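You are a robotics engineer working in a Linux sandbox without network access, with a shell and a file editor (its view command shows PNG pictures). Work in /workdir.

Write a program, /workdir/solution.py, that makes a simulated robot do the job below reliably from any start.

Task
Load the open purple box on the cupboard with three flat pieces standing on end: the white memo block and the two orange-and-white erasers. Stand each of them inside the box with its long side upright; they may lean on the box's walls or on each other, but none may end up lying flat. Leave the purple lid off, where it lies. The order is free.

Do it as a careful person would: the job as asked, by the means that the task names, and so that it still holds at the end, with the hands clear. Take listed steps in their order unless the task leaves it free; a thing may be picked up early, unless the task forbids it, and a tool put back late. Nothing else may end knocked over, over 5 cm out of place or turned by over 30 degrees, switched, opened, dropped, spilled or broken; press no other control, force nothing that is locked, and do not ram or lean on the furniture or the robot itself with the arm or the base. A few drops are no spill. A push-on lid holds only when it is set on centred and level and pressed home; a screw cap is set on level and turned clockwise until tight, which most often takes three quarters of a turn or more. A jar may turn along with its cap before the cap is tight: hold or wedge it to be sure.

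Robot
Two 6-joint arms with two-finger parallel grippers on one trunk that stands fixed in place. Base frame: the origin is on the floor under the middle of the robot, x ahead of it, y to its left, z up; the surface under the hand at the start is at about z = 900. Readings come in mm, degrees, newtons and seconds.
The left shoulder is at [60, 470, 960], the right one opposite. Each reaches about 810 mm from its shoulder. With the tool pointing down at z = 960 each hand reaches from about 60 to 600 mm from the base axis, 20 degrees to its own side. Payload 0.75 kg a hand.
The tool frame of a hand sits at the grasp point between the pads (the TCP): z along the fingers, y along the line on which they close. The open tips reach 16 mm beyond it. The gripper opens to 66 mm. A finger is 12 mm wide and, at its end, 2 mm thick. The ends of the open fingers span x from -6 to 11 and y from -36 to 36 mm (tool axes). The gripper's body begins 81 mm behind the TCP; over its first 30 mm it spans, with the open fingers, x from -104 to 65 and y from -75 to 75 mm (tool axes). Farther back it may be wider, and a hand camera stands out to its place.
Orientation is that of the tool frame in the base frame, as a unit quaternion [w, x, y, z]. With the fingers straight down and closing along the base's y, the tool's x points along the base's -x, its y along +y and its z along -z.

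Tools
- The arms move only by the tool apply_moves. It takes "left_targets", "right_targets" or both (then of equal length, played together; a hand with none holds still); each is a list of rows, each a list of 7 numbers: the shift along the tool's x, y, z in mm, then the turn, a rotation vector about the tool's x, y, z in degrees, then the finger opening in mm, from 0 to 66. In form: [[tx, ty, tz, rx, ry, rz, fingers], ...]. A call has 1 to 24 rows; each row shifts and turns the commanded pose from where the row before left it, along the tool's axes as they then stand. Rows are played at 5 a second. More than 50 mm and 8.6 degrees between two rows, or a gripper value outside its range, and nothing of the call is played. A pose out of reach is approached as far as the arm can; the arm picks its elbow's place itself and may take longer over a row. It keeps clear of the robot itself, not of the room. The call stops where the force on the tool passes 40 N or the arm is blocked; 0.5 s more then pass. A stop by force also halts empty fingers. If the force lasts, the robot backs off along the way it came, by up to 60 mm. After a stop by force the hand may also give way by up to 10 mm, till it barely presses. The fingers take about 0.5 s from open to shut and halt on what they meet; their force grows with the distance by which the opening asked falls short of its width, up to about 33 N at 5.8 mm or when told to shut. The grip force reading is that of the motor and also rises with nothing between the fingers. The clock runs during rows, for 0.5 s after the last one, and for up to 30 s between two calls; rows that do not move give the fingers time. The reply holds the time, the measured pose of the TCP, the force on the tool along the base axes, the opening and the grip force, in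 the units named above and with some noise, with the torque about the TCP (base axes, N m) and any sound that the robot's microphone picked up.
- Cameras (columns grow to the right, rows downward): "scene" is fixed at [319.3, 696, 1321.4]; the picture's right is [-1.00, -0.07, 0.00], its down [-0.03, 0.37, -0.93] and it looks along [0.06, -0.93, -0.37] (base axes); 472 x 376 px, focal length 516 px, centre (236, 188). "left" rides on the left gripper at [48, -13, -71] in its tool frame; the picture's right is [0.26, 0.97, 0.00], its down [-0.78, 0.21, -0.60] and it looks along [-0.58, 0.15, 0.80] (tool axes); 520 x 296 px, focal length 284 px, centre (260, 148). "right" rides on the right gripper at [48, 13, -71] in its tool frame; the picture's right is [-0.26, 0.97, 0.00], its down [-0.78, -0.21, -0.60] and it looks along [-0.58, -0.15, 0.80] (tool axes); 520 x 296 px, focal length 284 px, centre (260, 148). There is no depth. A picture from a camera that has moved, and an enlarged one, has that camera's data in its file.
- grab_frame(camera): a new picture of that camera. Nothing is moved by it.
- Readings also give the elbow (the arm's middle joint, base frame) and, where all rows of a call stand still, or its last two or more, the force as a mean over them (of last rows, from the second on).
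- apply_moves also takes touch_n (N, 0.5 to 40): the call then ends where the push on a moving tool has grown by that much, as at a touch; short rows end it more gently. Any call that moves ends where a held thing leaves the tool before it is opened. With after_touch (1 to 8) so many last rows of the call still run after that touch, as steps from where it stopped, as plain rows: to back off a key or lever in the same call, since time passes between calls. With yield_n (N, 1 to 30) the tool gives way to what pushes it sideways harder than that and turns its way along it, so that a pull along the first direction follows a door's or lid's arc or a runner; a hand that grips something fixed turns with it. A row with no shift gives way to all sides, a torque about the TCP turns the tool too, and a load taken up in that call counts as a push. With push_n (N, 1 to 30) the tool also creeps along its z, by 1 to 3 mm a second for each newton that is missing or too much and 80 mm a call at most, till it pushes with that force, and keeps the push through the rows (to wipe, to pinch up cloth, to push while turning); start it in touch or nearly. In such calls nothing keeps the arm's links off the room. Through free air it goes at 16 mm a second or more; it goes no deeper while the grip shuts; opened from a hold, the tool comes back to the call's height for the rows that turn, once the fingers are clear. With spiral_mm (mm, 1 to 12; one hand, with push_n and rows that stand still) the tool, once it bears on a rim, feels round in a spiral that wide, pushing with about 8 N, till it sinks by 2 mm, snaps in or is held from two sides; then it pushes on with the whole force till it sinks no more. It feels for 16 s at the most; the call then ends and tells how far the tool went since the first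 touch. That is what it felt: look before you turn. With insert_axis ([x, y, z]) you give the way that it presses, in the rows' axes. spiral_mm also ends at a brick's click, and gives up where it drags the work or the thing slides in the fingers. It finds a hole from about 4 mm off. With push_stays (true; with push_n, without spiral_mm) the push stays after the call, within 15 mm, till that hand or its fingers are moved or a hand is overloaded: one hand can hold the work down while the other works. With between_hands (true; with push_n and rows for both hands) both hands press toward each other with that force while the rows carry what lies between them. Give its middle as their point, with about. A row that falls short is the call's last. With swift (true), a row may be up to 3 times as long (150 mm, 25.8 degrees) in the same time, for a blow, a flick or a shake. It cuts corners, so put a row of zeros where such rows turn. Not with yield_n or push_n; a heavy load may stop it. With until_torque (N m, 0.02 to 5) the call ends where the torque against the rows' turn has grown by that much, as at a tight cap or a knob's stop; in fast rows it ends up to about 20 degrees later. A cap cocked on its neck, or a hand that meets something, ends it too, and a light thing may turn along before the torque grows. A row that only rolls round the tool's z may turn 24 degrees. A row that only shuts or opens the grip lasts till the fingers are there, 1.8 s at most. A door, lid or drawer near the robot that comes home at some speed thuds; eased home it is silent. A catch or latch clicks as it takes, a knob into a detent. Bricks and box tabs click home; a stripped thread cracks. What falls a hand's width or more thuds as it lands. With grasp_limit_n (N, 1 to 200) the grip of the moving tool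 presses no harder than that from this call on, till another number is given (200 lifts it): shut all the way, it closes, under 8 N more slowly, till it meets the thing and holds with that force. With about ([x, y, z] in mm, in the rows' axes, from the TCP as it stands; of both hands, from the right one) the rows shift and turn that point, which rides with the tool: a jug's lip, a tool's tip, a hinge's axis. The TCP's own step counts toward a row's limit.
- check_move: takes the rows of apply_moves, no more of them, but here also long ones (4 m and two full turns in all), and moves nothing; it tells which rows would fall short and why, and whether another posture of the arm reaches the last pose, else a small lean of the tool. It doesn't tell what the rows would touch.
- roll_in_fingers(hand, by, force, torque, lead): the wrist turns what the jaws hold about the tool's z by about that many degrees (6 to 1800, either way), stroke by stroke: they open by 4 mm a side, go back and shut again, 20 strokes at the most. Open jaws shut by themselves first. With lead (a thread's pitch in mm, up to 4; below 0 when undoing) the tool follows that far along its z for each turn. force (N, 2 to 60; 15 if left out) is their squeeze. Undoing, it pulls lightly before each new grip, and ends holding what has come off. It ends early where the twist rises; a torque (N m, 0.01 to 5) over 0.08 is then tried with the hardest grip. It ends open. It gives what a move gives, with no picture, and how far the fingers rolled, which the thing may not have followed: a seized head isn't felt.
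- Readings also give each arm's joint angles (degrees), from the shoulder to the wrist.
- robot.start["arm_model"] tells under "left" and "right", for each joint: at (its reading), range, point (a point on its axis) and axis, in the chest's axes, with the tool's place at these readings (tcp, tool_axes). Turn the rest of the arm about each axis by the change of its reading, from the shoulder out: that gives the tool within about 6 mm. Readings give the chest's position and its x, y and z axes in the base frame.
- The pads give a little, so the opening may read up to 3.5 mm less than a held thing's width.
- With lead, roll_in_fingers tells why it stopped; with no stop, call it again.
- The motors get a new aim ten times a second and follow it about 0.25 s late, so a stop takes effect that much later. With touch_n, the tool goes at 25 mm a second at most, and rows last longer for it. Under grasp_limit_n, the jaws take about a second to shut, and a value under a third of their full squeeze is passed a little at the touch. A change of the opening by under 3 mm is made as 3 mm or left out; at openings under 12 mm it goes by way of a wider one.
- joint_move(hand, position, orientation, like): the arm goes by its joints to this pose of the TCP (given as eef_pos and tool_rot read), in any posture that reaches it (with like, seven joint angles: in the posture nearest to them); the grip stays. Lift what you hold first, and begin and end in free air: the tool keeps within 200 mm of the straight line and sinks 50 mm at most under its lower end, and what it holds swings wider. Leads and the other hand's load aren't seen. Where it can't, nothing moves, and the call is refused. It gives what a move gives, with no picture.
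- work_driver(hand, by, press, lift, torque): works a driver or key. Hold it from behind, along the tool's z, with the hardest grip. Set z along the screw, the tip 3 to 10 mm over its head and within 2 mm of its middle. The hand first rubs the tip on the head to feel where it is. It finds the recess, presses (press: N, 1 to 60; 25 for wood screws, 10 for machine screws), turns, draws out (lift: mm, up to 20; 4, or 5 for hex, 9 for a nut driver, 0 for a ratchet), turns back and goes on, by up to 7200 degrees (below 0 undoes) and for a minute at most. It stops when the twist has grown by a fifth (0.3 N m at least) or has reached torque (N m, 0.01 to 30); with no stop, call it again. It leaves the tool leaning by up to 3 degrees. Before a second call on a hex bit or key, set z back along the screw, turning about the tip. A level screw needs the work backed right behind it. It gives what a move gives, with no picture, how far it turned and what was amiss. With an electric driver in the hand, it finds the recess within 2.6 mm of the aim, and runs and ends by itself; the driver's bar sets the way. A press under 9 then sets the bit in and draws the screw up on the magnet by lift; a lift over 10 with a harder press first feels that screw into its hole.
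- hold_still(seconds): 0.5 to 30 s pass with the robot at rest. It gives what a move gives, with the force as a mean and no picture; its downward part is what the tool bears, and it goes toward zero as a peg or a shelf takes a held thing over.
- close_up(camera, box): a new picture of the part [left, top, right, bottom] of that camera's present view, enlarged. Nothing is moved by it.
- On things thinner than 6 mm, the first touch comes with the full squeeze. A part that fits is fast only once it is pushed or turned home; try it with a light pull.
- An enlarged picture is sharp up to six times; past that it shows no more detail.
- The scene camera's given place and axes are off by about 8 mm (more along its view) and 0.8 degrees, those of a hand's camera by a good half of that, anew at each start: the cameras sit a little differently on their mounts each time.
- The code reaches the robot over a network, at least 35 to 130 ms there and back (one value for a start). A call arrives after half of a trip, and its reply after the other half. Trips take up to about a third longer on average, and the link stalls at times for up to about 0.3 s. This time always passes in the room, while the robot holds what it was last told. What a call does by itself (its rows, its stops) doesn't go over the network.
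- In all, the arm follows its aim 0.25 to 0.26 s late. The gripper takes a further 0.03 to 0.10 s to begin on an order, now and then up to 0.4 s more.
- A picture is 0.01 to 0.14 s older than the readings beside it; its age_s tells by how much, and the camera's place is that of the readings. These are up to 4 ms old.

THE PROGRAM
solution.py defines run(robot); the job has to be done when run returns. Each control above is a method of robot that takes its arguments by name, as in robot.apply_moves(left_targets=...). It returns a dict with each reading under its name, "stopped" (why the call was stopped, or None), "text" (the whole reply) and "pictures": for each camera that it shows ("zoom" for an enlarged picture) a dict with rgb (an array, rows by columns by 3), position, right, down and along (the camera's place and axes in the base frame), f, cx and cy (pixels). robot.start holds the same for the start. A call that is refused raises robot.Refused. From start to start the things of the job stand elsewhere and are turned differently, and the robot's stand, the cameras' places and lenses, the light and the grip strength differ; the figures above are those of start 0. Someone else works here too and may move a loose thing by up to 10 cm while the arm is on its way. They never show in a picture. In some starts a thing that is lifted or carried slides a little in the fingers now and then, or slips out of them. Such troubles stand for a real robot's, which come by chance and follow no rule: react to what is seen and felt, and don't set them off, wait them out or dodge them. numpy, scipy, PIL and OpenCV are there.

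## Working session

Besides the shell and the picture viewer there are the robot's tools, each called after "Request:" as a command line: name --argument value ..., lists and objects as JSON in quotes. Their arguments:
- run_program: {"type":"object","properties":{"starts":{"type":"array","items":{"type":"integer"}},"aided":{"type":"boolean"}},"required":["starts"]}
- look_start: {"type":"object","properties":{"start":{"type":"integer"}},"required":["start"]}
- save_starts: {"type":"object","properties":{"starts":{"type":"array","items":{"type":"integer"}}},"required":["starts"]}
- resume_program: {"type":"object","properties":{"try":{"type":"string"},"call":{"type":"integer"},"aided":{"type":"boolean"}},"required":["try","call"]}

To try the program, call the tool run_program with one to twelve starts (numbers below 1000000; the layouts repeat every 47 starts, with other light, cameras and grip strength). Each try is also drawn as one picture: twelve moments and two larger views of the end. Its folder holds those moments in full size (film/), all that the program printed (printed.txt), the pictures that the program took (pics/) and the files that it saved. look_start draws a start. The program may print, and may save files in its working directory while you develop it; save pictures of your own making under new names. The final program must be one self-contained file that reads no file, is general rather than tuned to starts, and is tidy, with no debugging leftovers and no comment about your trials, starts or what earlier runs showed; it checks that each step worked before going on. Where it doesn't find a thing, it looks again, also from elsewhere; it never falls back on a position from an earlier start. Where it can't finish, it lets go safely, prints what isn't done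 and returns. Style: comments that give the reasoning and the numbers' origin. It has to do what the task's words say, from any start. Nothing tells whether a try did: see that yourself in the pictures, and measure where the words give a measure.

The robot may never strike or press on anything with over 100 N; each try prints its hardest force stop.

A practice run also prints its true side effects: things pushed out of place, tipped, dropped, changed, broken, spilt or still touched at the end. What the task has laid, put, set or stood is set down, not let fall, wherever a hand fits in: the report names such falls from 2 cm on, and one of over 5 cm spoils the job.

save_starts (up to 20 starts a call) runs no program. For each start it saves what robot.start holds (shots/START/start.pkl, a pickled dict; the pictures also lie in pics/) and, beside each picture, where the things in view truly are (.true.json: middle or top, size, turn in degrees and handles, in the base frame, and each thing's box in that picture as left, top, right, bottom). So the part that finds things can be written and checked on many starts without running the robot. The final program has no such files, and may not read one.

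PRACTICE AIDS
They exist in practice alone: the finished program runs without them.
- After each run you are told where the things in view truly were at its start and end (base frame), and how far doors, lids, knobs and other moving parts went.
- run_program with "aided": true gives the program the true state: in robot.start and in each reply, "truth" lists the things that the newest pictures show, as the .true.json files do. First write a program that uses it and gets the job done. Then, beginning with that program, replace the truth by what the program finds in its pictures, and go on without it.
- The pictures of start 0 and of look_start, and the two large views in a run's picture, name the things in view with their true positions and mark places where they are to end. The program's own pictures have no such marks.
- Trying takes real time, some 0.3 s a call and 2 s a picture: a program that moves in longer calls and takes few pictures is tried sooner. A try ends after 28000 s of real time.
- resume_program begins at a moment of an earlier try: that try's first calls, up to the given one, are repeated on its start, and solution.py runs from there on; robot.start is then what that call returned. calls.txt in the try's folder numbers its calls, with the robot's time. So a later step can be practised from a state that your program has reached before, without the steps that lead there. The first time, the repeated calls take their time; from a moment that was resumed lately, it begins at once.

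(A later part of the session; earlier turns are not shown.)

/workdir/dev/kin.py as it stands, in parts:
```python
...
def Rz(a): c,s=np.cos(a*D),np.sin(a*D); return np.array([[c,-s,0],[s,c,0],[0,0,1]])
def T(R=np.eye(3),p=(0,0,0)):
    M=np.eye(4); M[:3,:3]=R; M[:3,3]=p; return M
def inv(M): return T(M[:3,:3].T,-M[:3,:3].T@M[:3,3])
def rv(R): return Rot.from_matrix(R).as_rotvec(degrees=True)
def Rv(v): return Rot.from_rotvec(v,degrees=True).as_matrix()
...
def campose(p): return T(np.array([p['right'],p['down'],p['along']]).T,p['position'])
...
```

View /workdir/pics/t.png

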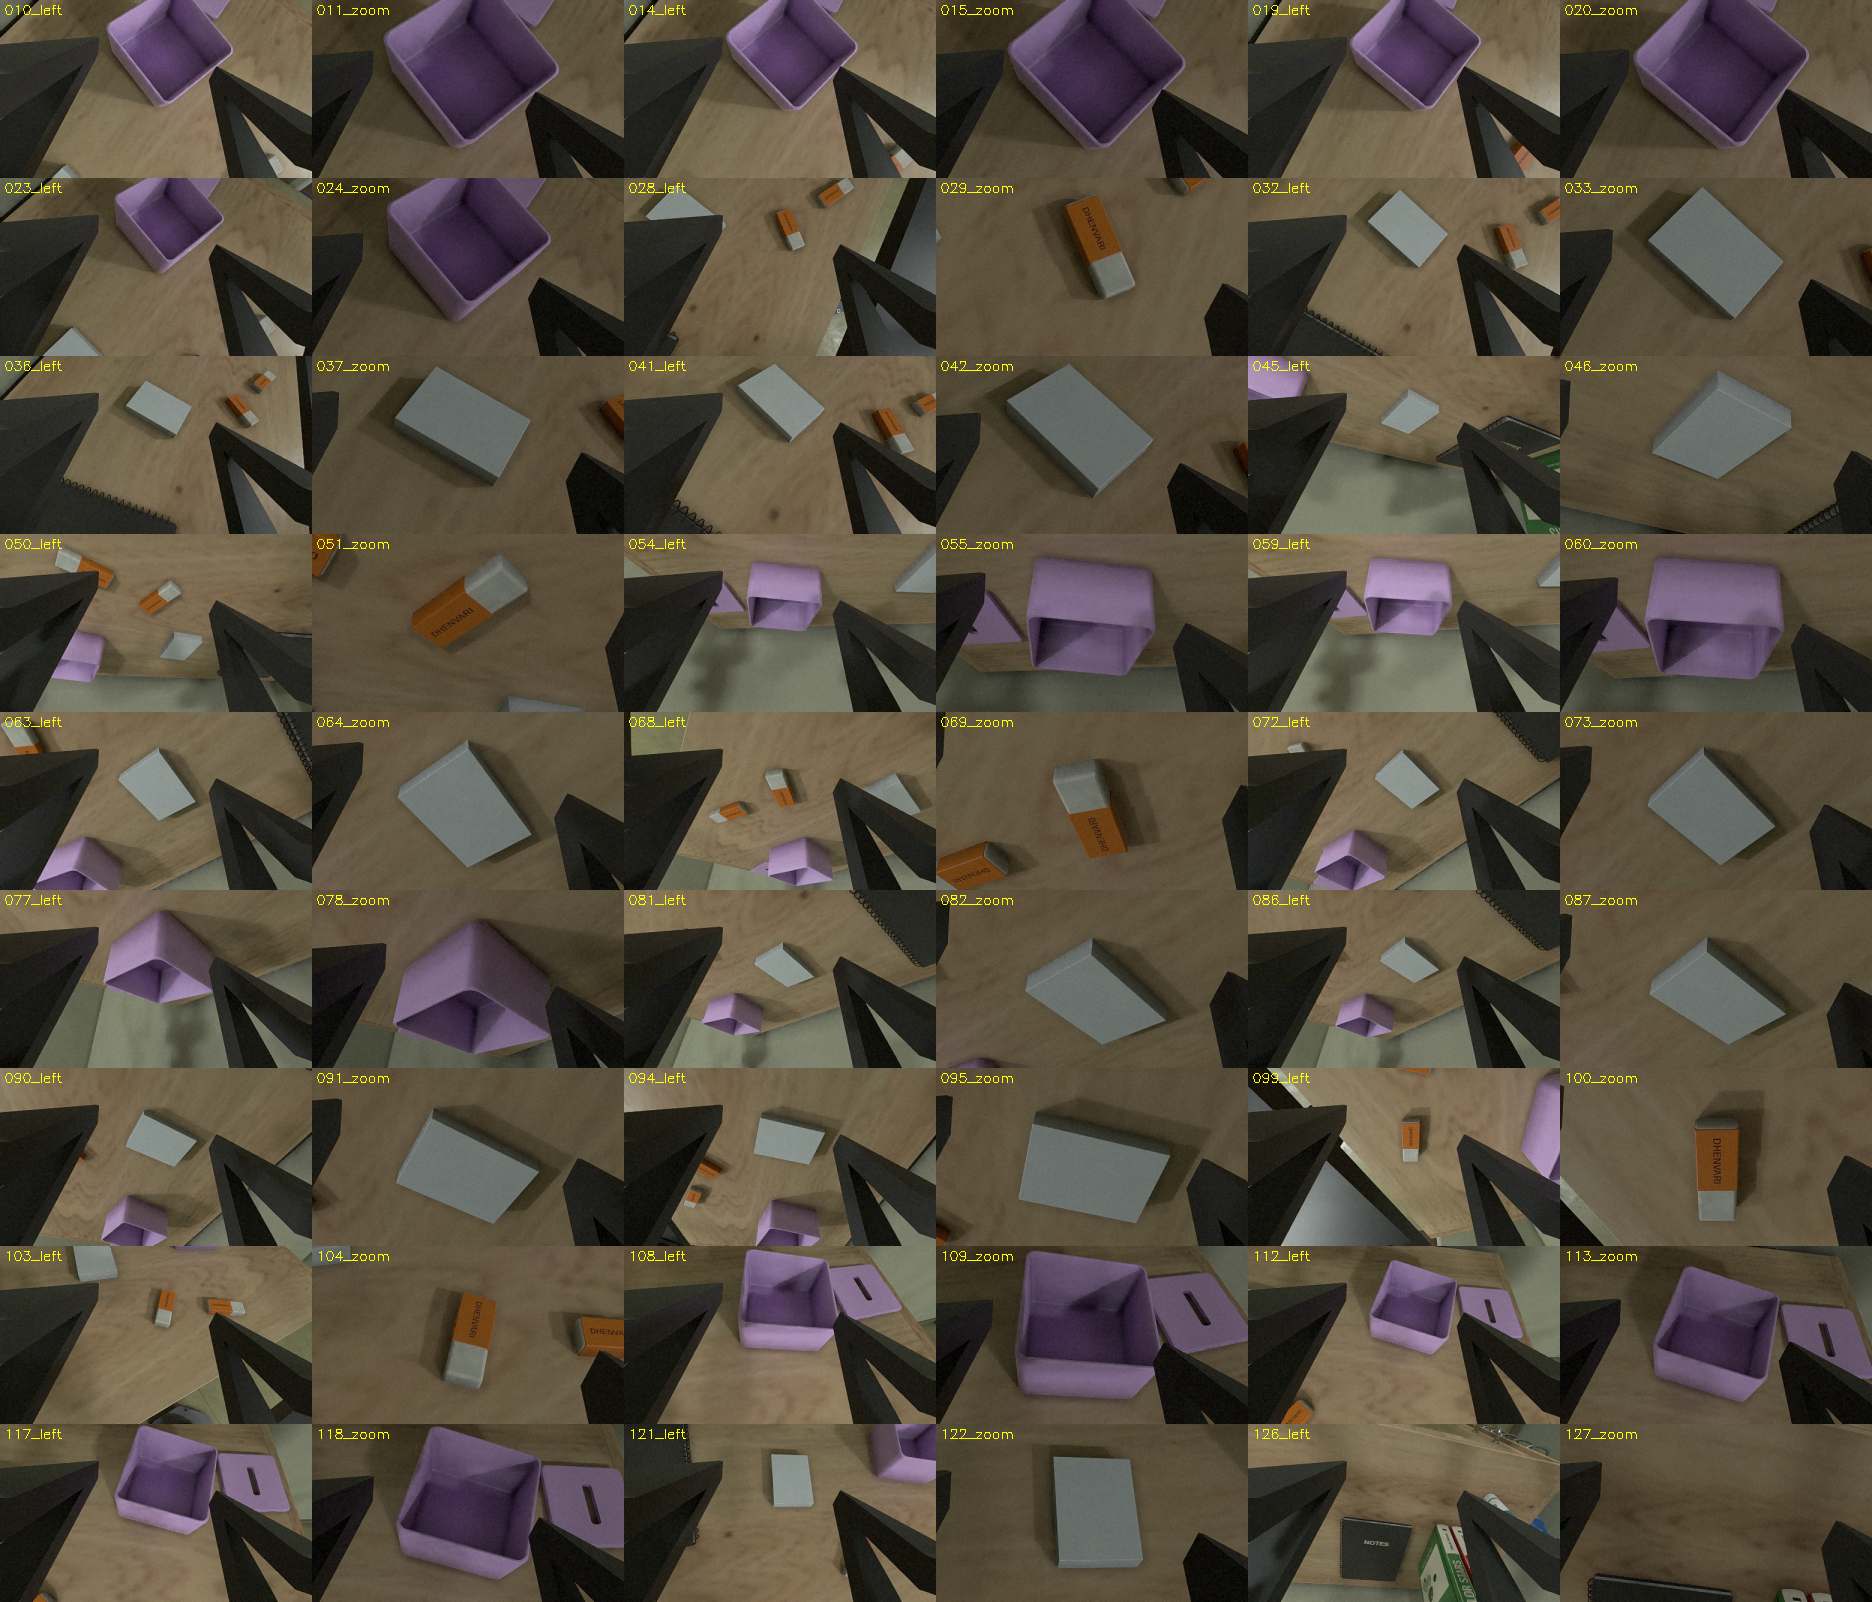

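```bash
cd /workdir/dev && python3 -c "import matplotlib; print(matplotlib.__version__)"; cat > col.py <<'EOF'
from kin import *
import os,json,cv2
for s in sorted(int(x) for x in os.listdir('../shots')):
    d=pickle.load(open(f'../shots/{s}/start.pkl','rb'))
    for c in ['scene','left','right']:
        t=json.load(open(f'../shots/{s}/pics/000_{c}.true.json')); p=d['pictures'][c]
        im=cv2.GaussianBlur(p['rgb'].astype(np.float32),(0,0),.8)+1; L=np.log(im); a=L[...,0]-L[...,1]; b=L[...,2]-L[...,1]; v=im.max(2)
        out=[]
        for th in t['things']:
            if 'box' not in th or 'centre' not in th: continue
            x0,y0,x1,y1=th['box']
            if (x1-x0)*(y1-y0)<150: continue
            A,B,V=a[y0:y1,x0:x1].ravel(),b[y0:y1,x0:x1].ravel(),v[y0:y1,x0:x1].ravel()
            if th['name']=='memo block':
                k=(B>np.percentile(B,60))&(V>60); out.append('memo %.2f %.2f %3d'%(np.median(A[k]),np.median(B[k]),np.median(V[k])))
                k=(B<np.percentile(B,20)); out.append('wood %.2f %.2f %3d'%(np.median(A[k]),np.median(B[k]),np.median(V[k])))
            if th['name']=='slot box':
                k=(B>np.percentile(B,60)); out.append('box %.2f %.2f %3d'%(np.median(A[k]),np.median(B[k]),np.median(V[k])))
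            if th['name']=='eraser':
                k=(B<np.percentile(B,12)); out.append('or %.2f %.2f %3d'%(np.median(A[k]),np.median(B[k]),np.median(V[k])))
        if c!='scene':
            A,B,V=a[130:170,0:40] if c=='left' else a[130:170,470:],b[130:170,0:40] if c=='left' else b[130:170,470:],v[130:170,0:40] if c=='left' else v[130:170,470:]
            out.append('fing %.2f %.2f %3d'%(np.median(A),np.median(B),V.max()))
        print(s,c,' | '.join(out))
EOF
python3 col.py 2>/dev/null
```

```text
0 scene memo -0.07 -0.07 127 | wood 0.15 -0.42  64 | or 0.71 -1.64  88 | or 0.65 -1.28 111 | box 0.27 0.31  72
0 left memo -0.01 -0.09 128 | wood 0.22 -0.42  98 | or 0.72 -1.50 129 | fing 0.12 -0.36  34
0 right memo -0.06 -0.11 140 | wood 0.16 -0.42 104 | or 0.69 -1.65  90 | or 0.66 -1.24 116 | box 0.26 0.32  93 | fing -0.00 -0.28  39
1 scene memo -0.02 -0.08 120 | wood 0.19 -0.39  97 | or 0.68 -1.18 120 | or 0.86 -1.75  53 | box 0.29 0.29 105
1 left memo -0.06 -0.05 108 | wood 0.19 -0.40  80 | or 0.67 -1.40 112 | box -0.03 -0.07  38 | fing 0.06 -0.41  81
1 right or 0.61 -1.42 122 | or 0.59 -1.19 127 | box 0.20 0.39 128 | fing -0.10 -0.14  34
3 scene memo -0.06 -0.01 104 | wood 0.12 -0.22  68 | or 0.60 -0.88  99 | or 0.62 -0.95  57 | box 0.24 0.34 122
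3 left memo -0.08 0.01 129 | wood 0.12 -0.30  73 | or 0.63 -1.20 115 | box 0.15 -0.03  45 | fing -0.00 -0.20  34
3 right memo -0.11 0.02 117 | wood 0.08 -0.27  65 | or 0.59 -1.18 127 | box 0.20 0.45 132 | fing -0.08 -0.11  36
4 scene memo -0.05 -0.02  95 | wood 0.19 -0.41  48 | or 0.83 -1.57  48 | or 0.64 -1.08 112 | box 0.27 0.38  94
4 left memo -0.09 -0.01 106 | wood 0.14 -0.33  74 | or 0.62 -1.20 125 | box 0.23 0.42 109 | fing -0.08 -0.04  31
4 right or 0.64 -1.13 150 | box 0.24 0.38 133 | fing -0.01 -0.16  42
6 scene memo -0.01 -0.03 122 | wood 0.19 -0.35  94 | or 0.66 -1.06 119 | or 0.65 -0.98 130 | box 0.30 0.33 123
6 left memo -0.03 -0.04 123 | wood 0.20 -0.37  94 | or 0.70 -1.34 111 | or 0.71 -1.45 126 | box 0.27 0.20  95 | fing 0.06 -0.25  22
6 right fing 0.00 -0.31  29
7 scene memo -0.07 0.01 114 | wood 0.18 -0.31  83 | or 0.75 -1.65  58 | or 0.65 -1.00  99 | box 0.26 0.41 102
7 left memo -0.09 0.01 130 | wood 0.17 -0.32  93 | box 0.24 0.33 110 | fing -0.03 -0.10  28
7 right or 0.63 -1.36 120 | or 0.50 -0.67  97 | box 0.21 0.44 138 | fing -0.06 -0.12 105
8 scene memo 0.17 0.20  72 | wood 0.01 -0.11 100 | or 0.66 -1.23 106 | or 0.64 -1.09 119 | box 0.26 0.31 101
8 left memo -0.08 -0.03 154 | wood 0.13 -0.35 112 | fing -0.00 -0.22  23
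8 right memo -0.08 -0.00 112 | wood 0.01 -0.15  93 | or 0.64 -1.44 119 | box 0.23 0.40 118 | fing 0.10 -0.31 109
9 scene memo -0.05 0.03  96 | wood 0.12 -0.28  62 | or 0.71 -1.05  71 | or 0.70 -0.72  33 | box 0.24 0.37 115
9 left fing -0.02 -0.18  32
9 right or 0.64 -1.15 102 | box 0.23 0.39 139 | fing -0.02 -0.18 116
10 scene memo -0.11 0.03 137 | wood 0.12 -0.29  93 | or 0.63 -1.15 126 | or 0.64 -1.37  89 | box 0.27 0.51 104
10 left fing -0.11 -0.11  61
10 right or 0.65 -1.09 114 | or 0.64 -1.21 100 | box 0.13 0.07  33 | fing -0.05 -0.10  33
11 scene memo 0.20 0.24 128 | wood 0.14 -0.32 102 | or 0.67 -1.13 107 | or 0.84 -1.55  50 | box 0.27 0.35 119
11 left memo -0.07 -0.03 141 | wood 0.13 -0.36  97 | or 0.66 -1.33 135 | fing 0.02 -0.24  23
11 right or 0.68 -1.37 108 | or 0.66 -1.36 128 | box 0.25 0.39 102 | fing -0.03 -0.13  40
12 scene memo -0.08 -0.00  89 | wood 0.11 -0.28  64 | or 0.66 -1.32  78 | or 0.70 -1.38  60 | box 0.21 0.35 120
12 left memo -0.08 -0.01 121 | wood 0.02 -0.15  82 | box 0.21 0.35 131 | fing -0.00 -0.18  20
12 right fing -0.12 -0.23  25
13 scene memo -0.05 -0.04 116 | wood 0.18 -0.38  73 | or 0.80 -1.55  44 | or 0.68 -1.22 101 | box 0.26 0.34 128
13 left memo -0.04 -0.05 118 | wood 0.18 -0.38  72 | or 0.68 -1.32 114 | fing 0.07 -0.31  21
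13 right memo -0.11 0.01 113 | wood -0.03 -0.13  70 | or 0.60 -1.33 110 | box 0.20 0.45 111 | fing -0.12 -0.17  33
15 scene memo -0.05 0.01 100 | wood 0.19 -0.34  56 | or 0.79 -1.34  64 | or 0.71 -1.53  99 | box 0.33 0.50  79
15 left memo -0.05 -0.00 143 | wood 0.17 -0.33 110 | or 0.66 -1.10 132 | or 0.18 -0.32 112 | box 0.26 0.37 144 | fing 0.04 -0.22  41
15 right or 0.65 -1.17 125 | box 0.25 0.47 127 | fing -0.02 -0.11 114
16 scene memo -0.08 -0.01 138 | wood 0.13 -0.30  81 | or 0.62 -1.11 115 | or 0.79 -1.71  58 | box 0.33 0.45  57
16 left fing -0.12 -0.23  41
16 right or 0.63 -1.27 110 | or 0.62 -0.71 101 | box 0.21 0.45 112 | fing -0.07 -0.13  29
17 scene memo -0.21 0.06 143 | wood 0.07 -0.26  76 | or 0.51 -1.09  97 | or 0.48 -0.94 100 | box 0.15 0.47  76
17 left memo -0.02 -0.04 139 | wood 0.08 -0.14 102 | or 0.70 -1.28 115 | box 0.29 0.30 129 | fing 0.07 -0.27 115
17 right memo -0.11 0.01 137 | wood 0.09 -0.25  89 | or 0.13 -0.36  58 | box 0.20 0.43 116 | fing -0.07 -0.15  35
18 scene memo -0.01 -0.07 126 | wood 0.24 -0.40  94 | or 0.85 -1.55  44 | or 0.81 -1.77  56 | box 0.30 0.27 100
18 left memo -0.06 -0.04 141 | wood 0.19 -0.37  97 | or 0.65 -1.27 109 | or 0.73 -1.66  70 | box 0.25 0.30 120 | fing 0.02 -0.24  43
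18 right memo -0.04 -0.04 136 | wood 0.15 -0.32  98 | or 0.68 -1.39 107 | box 0.29 0.37 106 | fing 0.01 -0.22  26
19 scene memo -0.03 -0.02 116 | wood 0.22 -0.41  64 | or 0.82 -1.37  46 | or 0.82 -1.28  59 | box 0.38 0.49  73
19 left memo -0.09 0.04 148 | wood 0.16 -0.33  77 | or 0.63 -1.16 131 | fing -0.02 -0.15  21
19 right or 0.24 -0.38  68 | or 0.74 -1.30 116 | box 0.31 0.34 118 | fing 0.08 -0.26  22Traceback (most recent call last):
  File "<string>", line 1, in <module>
    import matplotlib; print(matplotlib.__version__)
    ^^^^^^^^^^^^^^^^^
ModuleNotFoundError: No module named 'matplotlib'
```

```bash
cd /workdir/dev && cat > vis.py <<'EOF'
from kin import *
import cv2, itertools
def ring(a,b,r,n=4):
    t=np.linspace(0,np.pi/2,n); P=[]
    for k,(sx,sy) in enumerate([(1,1),(-1,1),(-1,-1),(1,-1)]):
        P.append(np.c_[sx*(a/2-r)+r*np.cos(t+k*np.pi/2),sy*(b/2-r)+r*np.sin(t+k*np.pi/2)])
    return np.vstack(P)
def layer(P,z): return np.c_[P,np.full(len(P),z)]
def memo(p=(82,58,14)): return np.array(list(itertools.product([-.5,.5],repeat=3)))*p
def box(p=(100,102,59,100,102,7,3)):
    a,b,h,a2,b2,r,f=p
    return np.vstack([layer(ring(a,b,r),h-29.5),layer(ring(a2,b2,r),f-29.5),layer(ring(a2-.6*f,b2-.6*f,r-.3*f),.3*f-29.5),layer(ring(a2-2*f,b2-2*f,max(r-f,.1)),-29.5)])
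def eraser(p=(62,21.4,11.4,1.8,22,12,1,-29,11)):
    l,w,t,r,W,Tk,R,s0,s1=p; L=[]
    for s in(-1,1):
        for a in(0,45,90):
            i=r*(1-np.cos(a*D)); L.append(layer(ring(w-2*i,t-2*i,r-i+1e-3,3),s*(l/2-r+r*np.sin(a*D))))
    L+= [layer(ring(W,Tk,R,3),s0),layer(ring(W,Tk,R,3),s1)]
    return np.vstack(L)[:,[2,0,1]]
def ramp(x,a,b): return np.clip((x-a)/(b-a),0,1)
class Pic:
    def __init__(s,p,cast=None):
        s.p=p; s.f=p['f']; s.c=np.array([p['cx'],p['cy']])-.5; s.C=campose(p)
        U,_,V=np.linalg.svd(s.C[:3,:3]); s.C[:3,:3]=U@V
        s.im=p['rgb'].astype(np.float32); s.H,s.W=s.im.shape[:2]
        g=cv2.GaussianBlur(s.im,(0,0),.8); L=np.log(g+4); a=L[...,0]-L[...,1]; b=L[...,2]-L[...,1]; v=g.max(2)
        k=(a>.04)&(a<.33)&(b<-.18)&(b>-.55)&(v>50)
        s.wood=np.median(v[k]) if k.sum()>500 else 100.
        if cast is None: cast=np.array([np.median(a[k])-.16,np.median(b[k])+.33]) if k.sum()>500 else np.zeros(2)
        s.cast=cast; a=a-cast[0]; b=b-cast[1]; s.a,s.b,s.v=a,b,v/s.wood
        lit=ramp(s.v,.36,.5)
        s.white=(ramp(b-a,-.42,-.1)*ramp(a+b,.4,.15)*lit).astype(np.float32)
        s.orange=(ramp(a-b,.75,1.3)*ramp(a,.25,.45)).astype(np.float32)
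        s.purple=(ramp(a+b,.0,.4)*ramp(b,-.15,.1)).astype(np.float32)
        s.dark=((1-lit)*(1-s.orange)*(1-s.purple)).astype(np.float32)
        s.score={'memo':s.white,'box':s.purple,'eraser':np.minimum(s.white+s.orange,1),'sleeve':s.orange}
    def proj(s,X): return X[...,:2]/X[...,2:]*s.f+s.c
def app(M,X): return X@M[:3,:3].T+M[:3,3]
def samp(im,u): return cv2.remap(im,u[...,0].astype(np.float32),u[...,1].astype(np.float32),cv2.INTER_LINEAR,borderMode=cv2.BORDER_REPLICATE)
def outline(pic,X,step=4):
    u=pic.proj(X); h=cv2.convexHull(u.astype(np.float32),returnPoints=False).ravel(); A=u[h]; B=np.roll(A,-1,0); e=B-A; l=np.linalg.norm(e,axis=1); cs=np.r_[0,np.cumsum(l)]
    t=np.arange(step/2,cs[-1],step); i=np.searchsorted(cs,t,'right')-1; fr=(t-cs[i])/l[i]
    n=np.c_[e[:,1],-e[:,0]]/l[:,None]
    if np.sum(n*(A-A.mean(0)))<0: n=-n
    Xa,Xb=X[h][i],np.roll(X[h],-1,0)[i]; w=(fr/Xb[:,2]/((1-fr)/Xa[:,2]+fr/Xb[:,2]))[:,None]
    return Xa*(1-w)+Xb*w,n[i]
def edges(pic,score,X,n,r):
    u=pic.proj(X); W=3; t=np.arange(-r-W,r+W+1.); P=u[:,None]+n[:,None]*t[None,:,None]
    S=samp(score,P); cs=np.c_[np.zeros(len(S)),np.cumsum(S,1)]; k=np.arange(W,len(t)-W)
    resp=((cs[:,k]-cs[:,k-W])-(cs[:,k+W+1]-cs[:,k+1]))/W
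    j=np.argmax(resp*(1-.3*(t[k]/(r+.1))**2),1); good=resp[np.arange(len(j)),j]>.4; e=u+n*t[k][j][:,None]
    tt=np.arange(-3.5,3.6,.5)
    for it in range(2):
        P=e[:,None]+n[:,None]*tt[None,:,None]; c=samp(pic.im,P); ci=c[:,:3].mean(1); co=c[:,-3:].mean(1); d=ci-co; dd=(d*d).sum(1)+1e-6
        f=np.clip(((c[:,2:-2]-co[:,None])*d[:,None]).sum(2)/dd[:,None],-.2,1.2)
        e=e+n*np.clip((f.mean(1)-.5)*5.5,-1.5,1.5)[:,None]
    good&=(dd>80)&(samp(pic.dark,e[:,None]+n[:,None]*np.array([2,3.5,5])[None,:,None]).mean(1)<.5)
    good&=(e[:,0]>4)&(e[:,0]<pic.W-5)&(e[:,1]>4)&(e[:,1]<pic.H-5)
    return e,good
def jac(pic,X,n,c):
    g=np.c_[n*pic.f/X[:,2:],-(n*X[:,:2]).sum(1)*pic.f/X[:,2]**2]
    return np.c_[g,np.cross(X-c,g)*D]
def bump(Z,d): return T(Rv(d[3:])@Z[:3,:3],Z[:3,3]+d[:3])
def diff(Z,Z0): return np.r_[Z[:3,3]-Z0[:3,3],rv(Z[:3,:3]@Z0[:3,:3].T)]
def coarse(pic,kind,V,Z,rng):
    u=pic.proj(app(Z,V)); h=cv2.convexHull(u.astype(np.float32))[:,0]; lo=np.floor(h.min(0)).astype(int)-8; hi=np.ceil(h.max(0)).astype(int)+8
    m=np.zeros((hi-lo)[::-1],np.uint8); cv2.fillConvexPoly(m,np.round(h-lo).astype(np.int32),1)
    t=2*m.astype(np.float32)-cv2.dilate(m,np.ones((13,13),np.uint8))
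    S=(2*pic.score[kind]-1)*(1-pic.dark); pad=2000 if min(lo)<-300 else 600
    S=cv2.copyMakeBorder(S,pad,pad,pad,pad,cv2.BORDER_CONSTANT,value=0); sub=S[pad+lo[1]-rng:pad+hi[1]+rng,pad+lo[0]-rng:pad+hi[0]+rng]
    c=cv2.matchTemplate(sub,t,cv2.TM_CCORR); y,x=np.unravel_index(np.argmax(c),c.shape)
    a=Z[:3,3]/Z[2,3]; b=a+np.r_[x-rng,y-rng,0]/pic.f; a/=np.linalg.norm(a); b/=np.linalg.norm(b)
    return T(Rv(np.cross(a,b)/D))@Z, c.max()/m.sum()
def fit(pic,kind,V,Z0,rs=(10,10,6,4,3,2,2),sig=(15,15,15,4,4,4)):
    Z=Z0.copy(); P=np.diag(1/np.array(sig,float)**2)
    for r in rs:
        X,n=outline(pic,app(Z,V)); e,g=edges(pic,pic.score[kind],X,n,r); tot=len(g); X,n,e=X[g],n[g],e[g]
        if len(X)<10: return None
        Xo=app(inv(Z),X)
        for it in range(3):
            X=app(Z,Xo); res=((e-pic.proj(X))*n).sum(1); J=jac(pic,X,n,Z[:3,3]); s=max(.35,r/5); w=1/(1+(res/s)**2)/.3**2*min(1,20/len(X))
            L=J.T@(J*w[:,None]); d=np.linalg.solve(L+P,J.T@(w*res)-P@diff(Z,Z0)); Z=bump(Z,d)
    return dict(Z=Z,L=L,e=e,res=res,frac=(np.abs(res)<1).sum()/tot,rms=np.sqrt(np.mean(res[np.abs(res)<1]**2)))
def draw(pic,V,Z,e=None,sc=2,im=None,col=(0,255,0)):
    if im is None: im=cv2.resize((255*(pic.im[:,:,::-1]/255)**.8).astype(np.uint8),None,fx=sc,fy=sc,interpolation=cv2.INTER_CUBIC)
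    h=cv2.convexHull(((pic.proj(app(Z,V))+.5)*sc-.5).astype(np.float32)); cv2.polylines(im,[np.round(h*16).astype(np.int32)],True,col,1,cv2.LINE_AA,4)
    if e is not None:
        for x in (e+.5)*sc-.5: cv2.circle(im,tuple(np.round(x).astype(int)),1,(0,0,255),-1)
    return im
def truthpose(t):
    if t['name']=='memo block': return 'memo',T(Rz(t['yaw']+90),t['centre'])
    return {'eraser':'eraser','slot box':'box'}[t['name']],T(Rz(t['yaw']),t['centre'])
EOF
cat > fit1.py <<'EOF'
from vis import *
import sys,glob
VV={'memo':memo(),'box':box(),'eraser':eraser()}
out=[]
for run in sys.argv[1:]:
    L=pickle.load(open(f'../runs/{run}/log.pkl','rb')); ims=[]
    for l in L:
        if l['tag']=='fingers': continue
        kind,O=truthpose(l['tag']); V=VV[kind]
        if l['zoom'] is None or l['cam']=='scene':
            pic=Pic(l['pic']); cast=pic.cast; Z,sc=coarse(pic,kind,V,inv(pic.C)@O,40 if l['cam']!='scene' else 90)
        else:
            pic=Pic(l['pic'],cast); Z=last
        f=fit(pic,kind,V,Z)
        if f is None: print('fail'); last=Z; continue
        last=f['Z']; E=diff(O@inv(f['Z']),pic.C)
        print(run,l['cam'],kind,'z' if l['zoom'] is not None else ' ','frac %.2f rms %.2f'%(f['frac'],f['rms']),np.round(E,1),np.round(np.sqrt(np.diag(np.linalg.inv(f['L']+1e-4*np.eye(6)))),1))
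        if l['zoom'] is not None: ims.append(draw(pic,V,f['Z'],f['e'],1)[:296,:472])
        out.append(dict(run=run,cam=l['cam'],kind=kind,O=O,C=pic.C,f=pic.f,c=pic.c,zoom=l['zoom'] is not None,state=l['state'],cmd=l['cmd'],fit=f))
    ims=ims[:24]; cv2.imwrite(f'../pics/fit_{run}.png',np.vstack([np.hstack(ims[i:i+4]) for i in range(0,24,4)]))
pickle.dump(out,open('fits.pkl','wb'))
EOF
python3 fit1.py 004_start0 004_start11 004_start13 > fit1.txt; head -110 fit1.txt
```

```text
004_start0 scene memo z frac 0.73 rms 0.26 [-5.9  4.6 -1.1 -1.  -0.3  0.2] [0.2 0.4 2.1 0.1 0.2 0.1]
004_start0 scene eraser z frac 0.62 rms 0.32 [ 18.7 -11.8   7.7   0.4   1.1  -1.1] [0.1 0.5 1.8 0.5 0.7 0.3]
004_start0 scene eraser z frac 0.67 rms 0.41 [ -0.9  10.  -15.5  -1.9  -0.7  -0.4] [0.2 0.5 3.8 0.2 0.2 0.4]
004_start0 scene box z frac 0.66 rms 0.48 [-25.9   4.    8.7  -0.5  -0.8   1.1] [0.2 0.1 1.1 0.2 0.2 0.1]
004_start0 left box   frac 0.56 rms 0.46 [29.2 19.3 -3.1 -4.7  7.2  0.7] [0.2 0.2 0.3 0.6 0.4 0.3]
004_start0 left box z frac 0.67 rms 0.42 [17.  18.3 -2.4 -4.9  3.9  1.5] [0.1 0.1 0.2 0.4 0.3 0.1]
004_start0 left memo   frac 0.66 rms 0.31 [ 51.5  25.4 -15.   -7.6  11.9  -0.6] [0.1 0.2 0.7 0.7 0.6 0.2]
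004_start0 left memo z frac 0.79 rms 0.18 [ 45.3  43.4 -25.7 -12.1  11.7   2. ] [0.1 0.1 0.6 0.4 0.3 0.1]
004_start0 left memo   frac 0.68 rms 0.31 [ 39.9  29.  -11.   -8.4  10.4   2. ] [0.1 0.1 0.6 0.5 0.4 0.2]
004_start0 left memo z frac 0.79 rms 0.26 [ 41.8  30.  -13.3  -9.1  11.    2.1] [0.1 0.1 0.4 0.3 0.3 0.1]
004_start0 left memo   frac 0.91 rms 0.37 [ 66.1  29.6 -18.2  -8.   12.4  -0.9] [0.2 0.2 1.1 0.8 0.6 0.2]
004_start0 left memo z frac 0.72 rms 0.30 [ 63.   35.7 -27.2  -9.9  12.7   0. ] [0.1 0.1 0.7 0.3 0.3 0.1]
004_start0 left eraser   frac 0.80 rms 0.40 [ 2.4 -8.  -2.5  1.4  3.6  4.1] [0.2 0.2 2.4 0.6 1.  1.1]
004_start0 left eraser z frac 0.66 rms 0.30 [  7.   -3.9 -10.5   0.2   2.5   3.9] [0.1 0.1 0.6 0.2 0.3 0.5]
004_start0 left eraser   frac 0.76 rms 0.32 [ 0.7 -5.5 -7.   1.3  2.8  2.8] [0.2 0.2 2.5 0.7 1.1 1.4]
004_start0 left eraser z frac 0.78 rms 0.32 [  5.1  -5.7 -12.6   0.4   2.2   3.7] [0.1 0.1 0.7 0.2 0.4 0.5]
004_start0 left memo   frac 1.00 rms 0.23 [ 8.3  0.6 -0.8 -1.7  4.   2.3] [0.1 0.1 0.7 0.3 0.4 0.2]
004_start0 left memo z frac 0.99 rms 0.21 [ 8.8  1.  -1.4 -1.7  4.   2.2] [0.  0.  0.3 0.1 0.2 0.1]
004_start0 left memo   frac 1.00 rms 0.24 [ 3.6 -1.9  0.5 -1.9  3.9  2. ] [0.1 0.1 0.9 0.5 0.5 0.3]
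004_start0 left memo z frac 1.00 rms 0.19 [ 4.9 -0.6 -0.3 -2.1  4.   1.9] [0.1 0.  0.4 0.2 0.2 0.1]
004_start0 left memo   frac 1.00 rms 0.25 [ 4.7  0.1 -0.5 -2.4  3.8  2. ] [0.1 0.1 0.6 0.4 0.4 0.3]
004_start0 left memo z frac 0.99 rms 0.21 [ 5.  -0.4 -0.1 -2.3  3.9  2.1] [0.1 0.1 0.3 0.2 0.2 0.1]
004_start0 left memo   frac 1.00 rms 0.20 [ 4.6 -1.1  0.3 -2.1  4.   2.1] [0.1 0.1 0.7 0.4 0.4 0.3]
004_start0 left memo z frac 1.00 rms 0.23 [ 4.9 -0.1 -0.3 -2.3  3.9  2. ] [0.1 0.  0.3 0.2 0.2 0.1]
004_start0 left memo   frac 0.96 rms 0.22 [ 0.3 -4.6  3.4 -1.7  4.   3.1] [0.1 0.1 0.7 0.3 0.4 0.3]
004_start0 left memo z frac 0.99 rms 0.21 [ 2.5 -2.   0.  -2.5  3.8  2.6] [0.  0.  0.3 0.1 0.2 0.1]
004_start0 left eraser   frac 0.88 rms 0.37 [ -6.2 -32.   26.9   6.3   4.2   4.8] [0.2 0.2 1.2 2.7 2.1 0.5]
004_start0 left eraser z frac 0.79 rms 0.38 [ -5.4 -21.8  11.9   2.2   3.3   4.4] [0.1 0.1 0.3 0.7 0.8 0.2]
004_start0 left box   frac 0.76 rms 0.38 [ 1.1  1.9  2.1 -3.   3.5  0.8] [0.1 0.1 0.3 0.3 0.3 0.2]
004_start0 left box z frac 0.72 rms 0.42 [ 1.   2.9  1.1 -3.2  3.4  0.7] [0.1 0.1 0.3 0.2 0.2 0.1]
004_start0 left memo   frac 0.88 rms 0.38 [26.5 10.7  7.5 -2.9  9.3 -0.9] [0.1 0.1 0.8 0.6 0.5 0.3]
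004_start0 left memo z frac 0.70 rms 0.36 [25.6  8.6 11.3 -2.   9.4 -0.3] [0.1 0.1 0.5 0.4 0.3 0.2]
004_start0 left memo   frac 0.80 rms 0.35 [33.7 13.   0.5 -3.6 10.4 -1.9] [0.1 0.2 0.8 0.7 0.5 0.3]
004_start0 left memo z frac 0.75 rms 0.40 [35.2 10.8  4.3 -2.7 11.  -1.2] [0.1 0.1 0.5 0.5 0.4 0.2]
004_start0 left eraser   frac 0.83 rms 0.26 [ -5.6 -10.7 -16.7   5.2  -1.1   7.8] [0.2 0.2 0.9 0.9 2.3 0.8]
004_start0 left eraser z frac 0.74 rms 0.38 [ -0.9  -5.7 -15.6   4.1   0.1   7. ] [0.1 0.1 0.4 0.5 1.2 0.4]
004_start0 left memo   frac 0.99 rms 0.12 [ 11.3  17.9 -14.5  -2.5   2.9   4.1] [0.1 0.2 0.7 0.4 0.5 0.2]
004_start0 left memo z frac 1.00 rms 0.18 [ 11.7  17.  -13.3  -2.3   3.1   4.2] [0.1 0.1 0.4 0.2 0.3 0.1]
004_start0 left eraser   frac 0.88 rms 0.41 [ 27.8 -14.2  20.8   1.5   8.2  -0.4] [0.3 0.5 2.7 2.6 1.7 1.3]
004_start0 left eraser z frac 0.60 rms 0.38 [ 42.6 -17.1  10.5   0.8  10.6  -2.5] [0.3 0.2 1.1 0.9 1.2 0.7]
004_start0 left memo   frac 1.00 rms 0.23 [  9.3  18.9 -14.4  -2.8   3.1   3.9] [0.1 0.1 0.5 0.5 0.4 0.2]
004_start0 left memo z frac 0.78 rms 0.25 [  9.7  17.5 -13.7  -2.4   3.2   4. ] [0.1 0.1 0.4 0.3 0.2 0.1]
004_start0 left memo   frac 0.99 rms 0.19 [  8.1  16.1 -14.   -2.5   3.5   3.2] [0.1 0.1 0.6 0.7 0.5 0.2]
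004_start0 left memo z frac 0.74 rms 0.20 [  9.1  15.3 -12.5  -2.2   3.9   3.3] [0.1 0.1 0.8 0.5 0.5 0.1]
004_start0 left memo   frac 0.98 rms 0.14 [ 10.5  16.4 -10.7  -2.8   2.6   4.3] [0.1 0.1 0.5 0.4 0.5 0.2]
004_start0 left memo z frac 0.75 rms 0.13 [12.4 16.2 -9.3 -2.6  3.1  4.3] [0.1 0.1 0.5 0.3 0.3 0.1]
004_start0 left eraser   frac 0.71 rms 0.24 [ 54.8 -14.7  -1.5  -1.1  10.   -5.4] [0.3 1.2 5.4 2.3 1.9 2. ]
004_start0 left eraser z frac 0.65 rms 0.37 [ 39.8 -12.2  -4.1  -2.3   8.1  -3.7] [0.1 0.2 1.2 0.4 0.4 0.4]
004_start0 left memo   frac 0.96 rms 0.17 [  7.7  15.3 -13.1  -2.5   3.4   3.3] [0.1 0.1 0.5 0.6 0.6 0.2]
004_start0 left memo z frac 0.73 rms 0.18 [  8.1  14.7 -12.3  -2.3   3.5   3.4] [0.1 0.1 0.6 0.5 0.4 0.1]
004_start0 left eraser   frac 0.91 rms 0.48 [ -7.7  33.3 -25.3  -5.9  -1.9   1.3] [0.4 0.7 3.5 1.7 3.3 1.2]
004_start0 left eraser z frac 0.80 rms 0.39 [ 11.9  24.  -19.2  -4.5   3.    1.9] [0.1 0.3 1.4 0.5 1.2 0.3]
004_start0 left memo   frac 0.99 rms 0.10 [  8.8  15.9 -12.9  -3.    3.3   3.4] [0.1 0.1 0.7 0.5 0.6 0.2]
004_start0 left memo z frac 0.75 rms 0.16 [  9.5  14.4 -11.1  -2.5   3.5   3.5] [0.1 0.1 0.7 0.5 0.3 0.1]
004_start0 left box   frac 0.51 rms 0.16 [ 12.6  12.8 -11.   -2.2   3.9   1.2] [0.1 0.2 0.4 0.5 0.4 0.1]
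004_start0 left box z frac 0.49 rms 0.24 [ 12.7  12.8 -10.5  -2.2   3.9   1.2] [0.1 0.1 0.3 0.4 0.2 0.1]
004_start0 right memo   frac 0.83 rms 0.13 [  5.4 -17.2  -0.4   4.5   3.8  -1.6] [0.1 0.1 0.5 0.7 0.5 0.2]
004_start0 right memo z frac 0.81 rms 0.17 [  6.2 -17.    0.2   4.4   4.   -1.6] [0.1 0.1 0.3 0.5 0.3 0.1]
004_start0 right memo   frac 1.00 rms 0.14 [  4.6 -16.9  -3.7   4.1   4.2  -1.1] [0.1 0.1 0.4 0.6 0.6 0.2]
004_start0 right memo z frac 0.85 rms 0.17 [  5.8 -16.5  -2.7   4.    4.5  -1. ] [0.1 0.1 0.3 0.4 0.4 0.1]
004_start0 right box   frac 0.62 rms 0.46 [15.7  3.1  6.4  0.3  7.2 -2.5] [0.2 0.3 0.5 0.7 0.5 0.2]
004_start0 right box z frac 0.63 rms 0.29 [ 1.3  2.3 -3.   0.4  3.6 -1.8] [0.1 0.1 0.3 0.5 0.3 0.1]
004_start0 right box   frac 0.71 rms 0.29 [  1.9 -22.2  -4.8   6.    3.7  -1.2] [0.2 0.2 0.3 0.5 0.5 0.1]
004_start0 right box z frac 0.70 rms 0.25 [  1.6 -22.1  -4.1   6.    3.7  -1.3] [0.1 0.1 0.2 0.3 0.3 0.1]
004_start0 right eraser   frac 0.91 rms 0.36 [  8.2 -46.7  -8.2  10.2   5.7   0.7] [0.1 0.5 2.  5.6 2.1 1.3]
004_start0 right eraser z frac 0.77 rms 0.47 [ 36.6 -53.  -13.   12.2  11.6   1.9] [0.1 0.3 1.  2.3 0.7 0.6]
004_start0 right eraser   frac 0.97 rms 0.22 [  2.5 -56.7 -34.5  16.4   3.3  -1.1] [0.2 0.4 1.9 0.7 1.  1.3]
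004_start0 right eraser z frac 0.71 rms 0.40 [  1.6 -54.6 -25.2  14.9   3.   -1.3] [0.1 0.3 1.2 0.4 0.5 0.5]
004_start0 right memo   frac 0.59 rms 0.33 [ 57.6 -23.1 -21.8   9.6   8.    4.8] [0.3 0.4 1.9 0.4 0.6 0.4]
004_start0 right memo z frac 0.51 rms 0.17 [  7.5 -11.    2.5   6.3   1.6  -0.4] [0.7 0.1 1.7 0.4 1.  0.5]
004_start0 right box   frac 0.76 rms 0.35 [-4.  -7.1  4.1  5.1  0.8 -1.9] [0.1 0.2 0.4 0.5 0.2 0.2]
004_start0 right box z frac 0.76 rms 0.30 [-4.5 -8.1  2.8  5.6  0.7 -2. ] [0.1 0.1 0.3 0.4 0.2 0.1]
004_start0 right memo   frac 0.90 rms 0.22 [ 0.3 -9.   8.3  4.9  3.1 -0.8] [0.2 0.1 1.  0.4 0.6 0.2]
004_start0 right memo z frac 0.83 rms 0.16 [-1.1 -8.1  6.7  5.   2.8 -1. ] [0.1 0.1 0.5 0.2 0.3 0.1]
004_start0 right box   frac 0.85 rms 0.35 [-7.4 -3.4  1.4  5.4  0.4 -3.8] [0.1 0.1 0.4 0.3 0.3 0.2]
004_start0 right box z frac 0.90 rms 0.38 [-7.1 -3.4  3.6  5.1  0.7 -3.7] [0.1 0.1 0.3 0.2 0.2 0.1]
004_start0 right box   frac 0.92 rms 0.28 [-8.6 -6.9  3.   5.5  1.3 -1.1] [0.1 0.1 0.4 0.4 0.5 0.3]
004_start0 right box z frac 0.91 rms 0.28 [-8.5 -5.4  4.1  5.3  1.4 -1.3] [0.1 0.1 0.3 0.3 0.3 0.2]
004_start0 right box   frac 0.93 rms 0.29 [ -8.  -11.5   2.1   5.9   1.2   0.2] [0.1 0.1 0.4 0.5 0.5 0.3]
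004_start0 right box z frac 0.91 rms 0.30 [ -7.5 -10.8   3.5   5.8   1.4   0. ] [0.1 0.1 0.3 0.3 0.4 0.2]
004_start0 right eraser   frac 0.92 rms 0.42 [  1.2 -20.1  10.    7.9   4.7   0.1] [0.2 0.2 0.8 7.4 2.8 1.6]
004_start0 right eraser z frac 0.67 rms 0.52 [ 11.3 -25.1   6.3   9.4   6.7   1.2] [0.1 0.1 0.3 4.  1.4 1. ]
004_start0 right box   frac 0.99 rms 0.35 [-9.3 -5.5  0.2  5.1  1.3 -1.7] [0.1 0.1 0.4 0.3 0.3 0.2]
004_start0 right box z frac 0.97 rms 0.42 [-9.  -3.9  1.7  4.9  1.6 -2. ] [0.1 0.1 0.3 0.2 0.2 0.1]
004_start0 right eraser   frac 0.80 rms 0.39 [-4.  -3.1 15.6  3.9  4.5 -0.5] [0.2 0.2 1.2 3.9 3.1 1.2]
004_start0 right eraser z frac 0.63 rms 0.41 [-2.7  4.8 12.5  2.4  4.3 -1.7] [0.1 0.1 0.5 1.4 1.2 0.5]
004_start0 right box   frac 0.80 rms 0.37 [-10.1  -3.7  -1.9   4.    2.3  -1. ] [0.2 0.1 0.5 0.3 0.4 0.3]
004_start0 right box z frac 0.84 rms 0.35 [-10.4  -3.3  -3.3   4.    2.1  -1.1] [0.1 0.1 0.3 0.2 0.2 0.1]
004_start0 right box   frac 0.81 rms 0.29 [-5.2  3.3  4.5  3.4  3.7 -1.7] [0.1 0.2 0.7 0.4 0.4 0.2]
004_start0 right box z frac 0.84 rms 0.25 [-8.6 -2.3 -0.9  3.7  2.5 -0.6] [0.1 0.1 0.4 0.2 0.3 0.1]
004_start0 right eraser   frac 0.88 rms 0.47 [ 0.2  8.5 20.3  1.   7.8 -2.5] [0.2 0.1 2.3 1.8 1.9 0.7]
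004_start0 right eraser z frac 0.66 rms 0.32 [ 3.5 15.4 12.1  0.4  6.8 -4.3] [0.1 0.  0.8 0.6 0.6 0.3]
004_start0 right eraser   frac 0.88 rms 0.20 [ 23.5 -56.1 -17.1  14.2   4.9  -4.6] [0.2 0.3 2.5 0.8 1.3 1. ]
004_start0 right eraser z frac 0.84 rms 0.35 [ 26.5 -53.7 -14.9  13.4   5.6  -4.4] [0.1 0.1 1.1 0.3 0.6 0.4]
004_start0 right box   frac 0.69 rms 0.31 [  1.5 -11.4  29.1   1.4  -0.6  -5. ] [0.2 0.2 0.6 0.7 0.7 0.2]
004_start0 right box z frac 0.79 rms 0.30 [  5.1 -25.7  13.2   5.4  -0.3  -4.3] [0.1 0.1 0.3 0.4 0.4 0.2]
004_start0 right box   frac 0.79 rms 0.44 [13.8 -5.2 30.8  1.2  1.9 -3.3] [0.2 0.2 0.5 0.9 0.6 0.2]
004_start0 right box z frac 0.80 rms 0.24 [  3.6 -22.8  16.4   5.6  -0.6  -3.5] [0.1 0.1 0.3 0.4 0.4 0.1]
004_start0 right box   frac 0.78 rms 0.35 [ 15.1 -13.1  27.1   2.8   2.2  -3.3] [0.2 0.2 0.5 0.8 0.6 0.2]
004_start0 right box z frac 0.79 rms 0.27 [  3.6 -23.8  15.5   5.8  -0.5  -3.6] [0.1 0.1 0.3 0.4 0.4 0.1]
004_start0 right box   frac 0.87 rms 0.35 [  5.4 -28.9   6.2   6.3   0.5  -4.2] [0.2 0.2 0.4 0.5 0.5 0.2]
004_start0 right box z frac 0.87 rms 0.27 [  4.5 -27.4   8.5   5.9   0.4  -4.3] [0.1 0.1 0.3 0.3 0.3 0.1]
004_start0 right eraser   frac 0.76 rms 0.38 [-43.  -13.1   7.9   4.5  -7.   -9.9] [0.2 0.3 1.8 2.6 3.  1.2]
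004_start0 right eraser z frac 0.69 rms 0.38 [-41.1  -7.1  15.6   2.5  -7.1  -9. ] [0.1 0.1 0.9 1.9 2.3 0.9]
004_start0 right memo   frac 0.78 rms 0.31 [ 23.  -22.   12.3   5.7   5.1  -1.8] [0.3 0.1 0.6 0.8 0.9 0.3]
004_start0 right memo z frac 0.61 rms 0.24 [ 39.5 -34.2  -3.    9.7   9.5  -1.4] [0.1 0.  0.6 0.3 0.5 0.1]
004_start0 right box   frac 0.89 rms 0.23 [  3.7 -17.6  10.4   5.5   0.8  -2.8] [0.1 0.2 0.3 0.5 0.6 0.2]
004_start0 right box z frac 0.92 rms 0.24 [  3.3 -20.7   9.8   6.2   0.7  -2.8] [0.1 0.1 0.2 0.3 0.4 0.1]
004_start11 scene memo z frac 0.57 rms 0.20 [ 5.   2.4  2.3 -0.4  0.8 -0.3] [0.3 0.2 1.3 0.1 0.2 0.1]
004_start11 scene eraser z frac 0.68 rms 0.27 [15.2 15.5  0.3 -0.7  1.3  0.4] [0.3 0.6 3.8 0.4 0.4 0.3]
```

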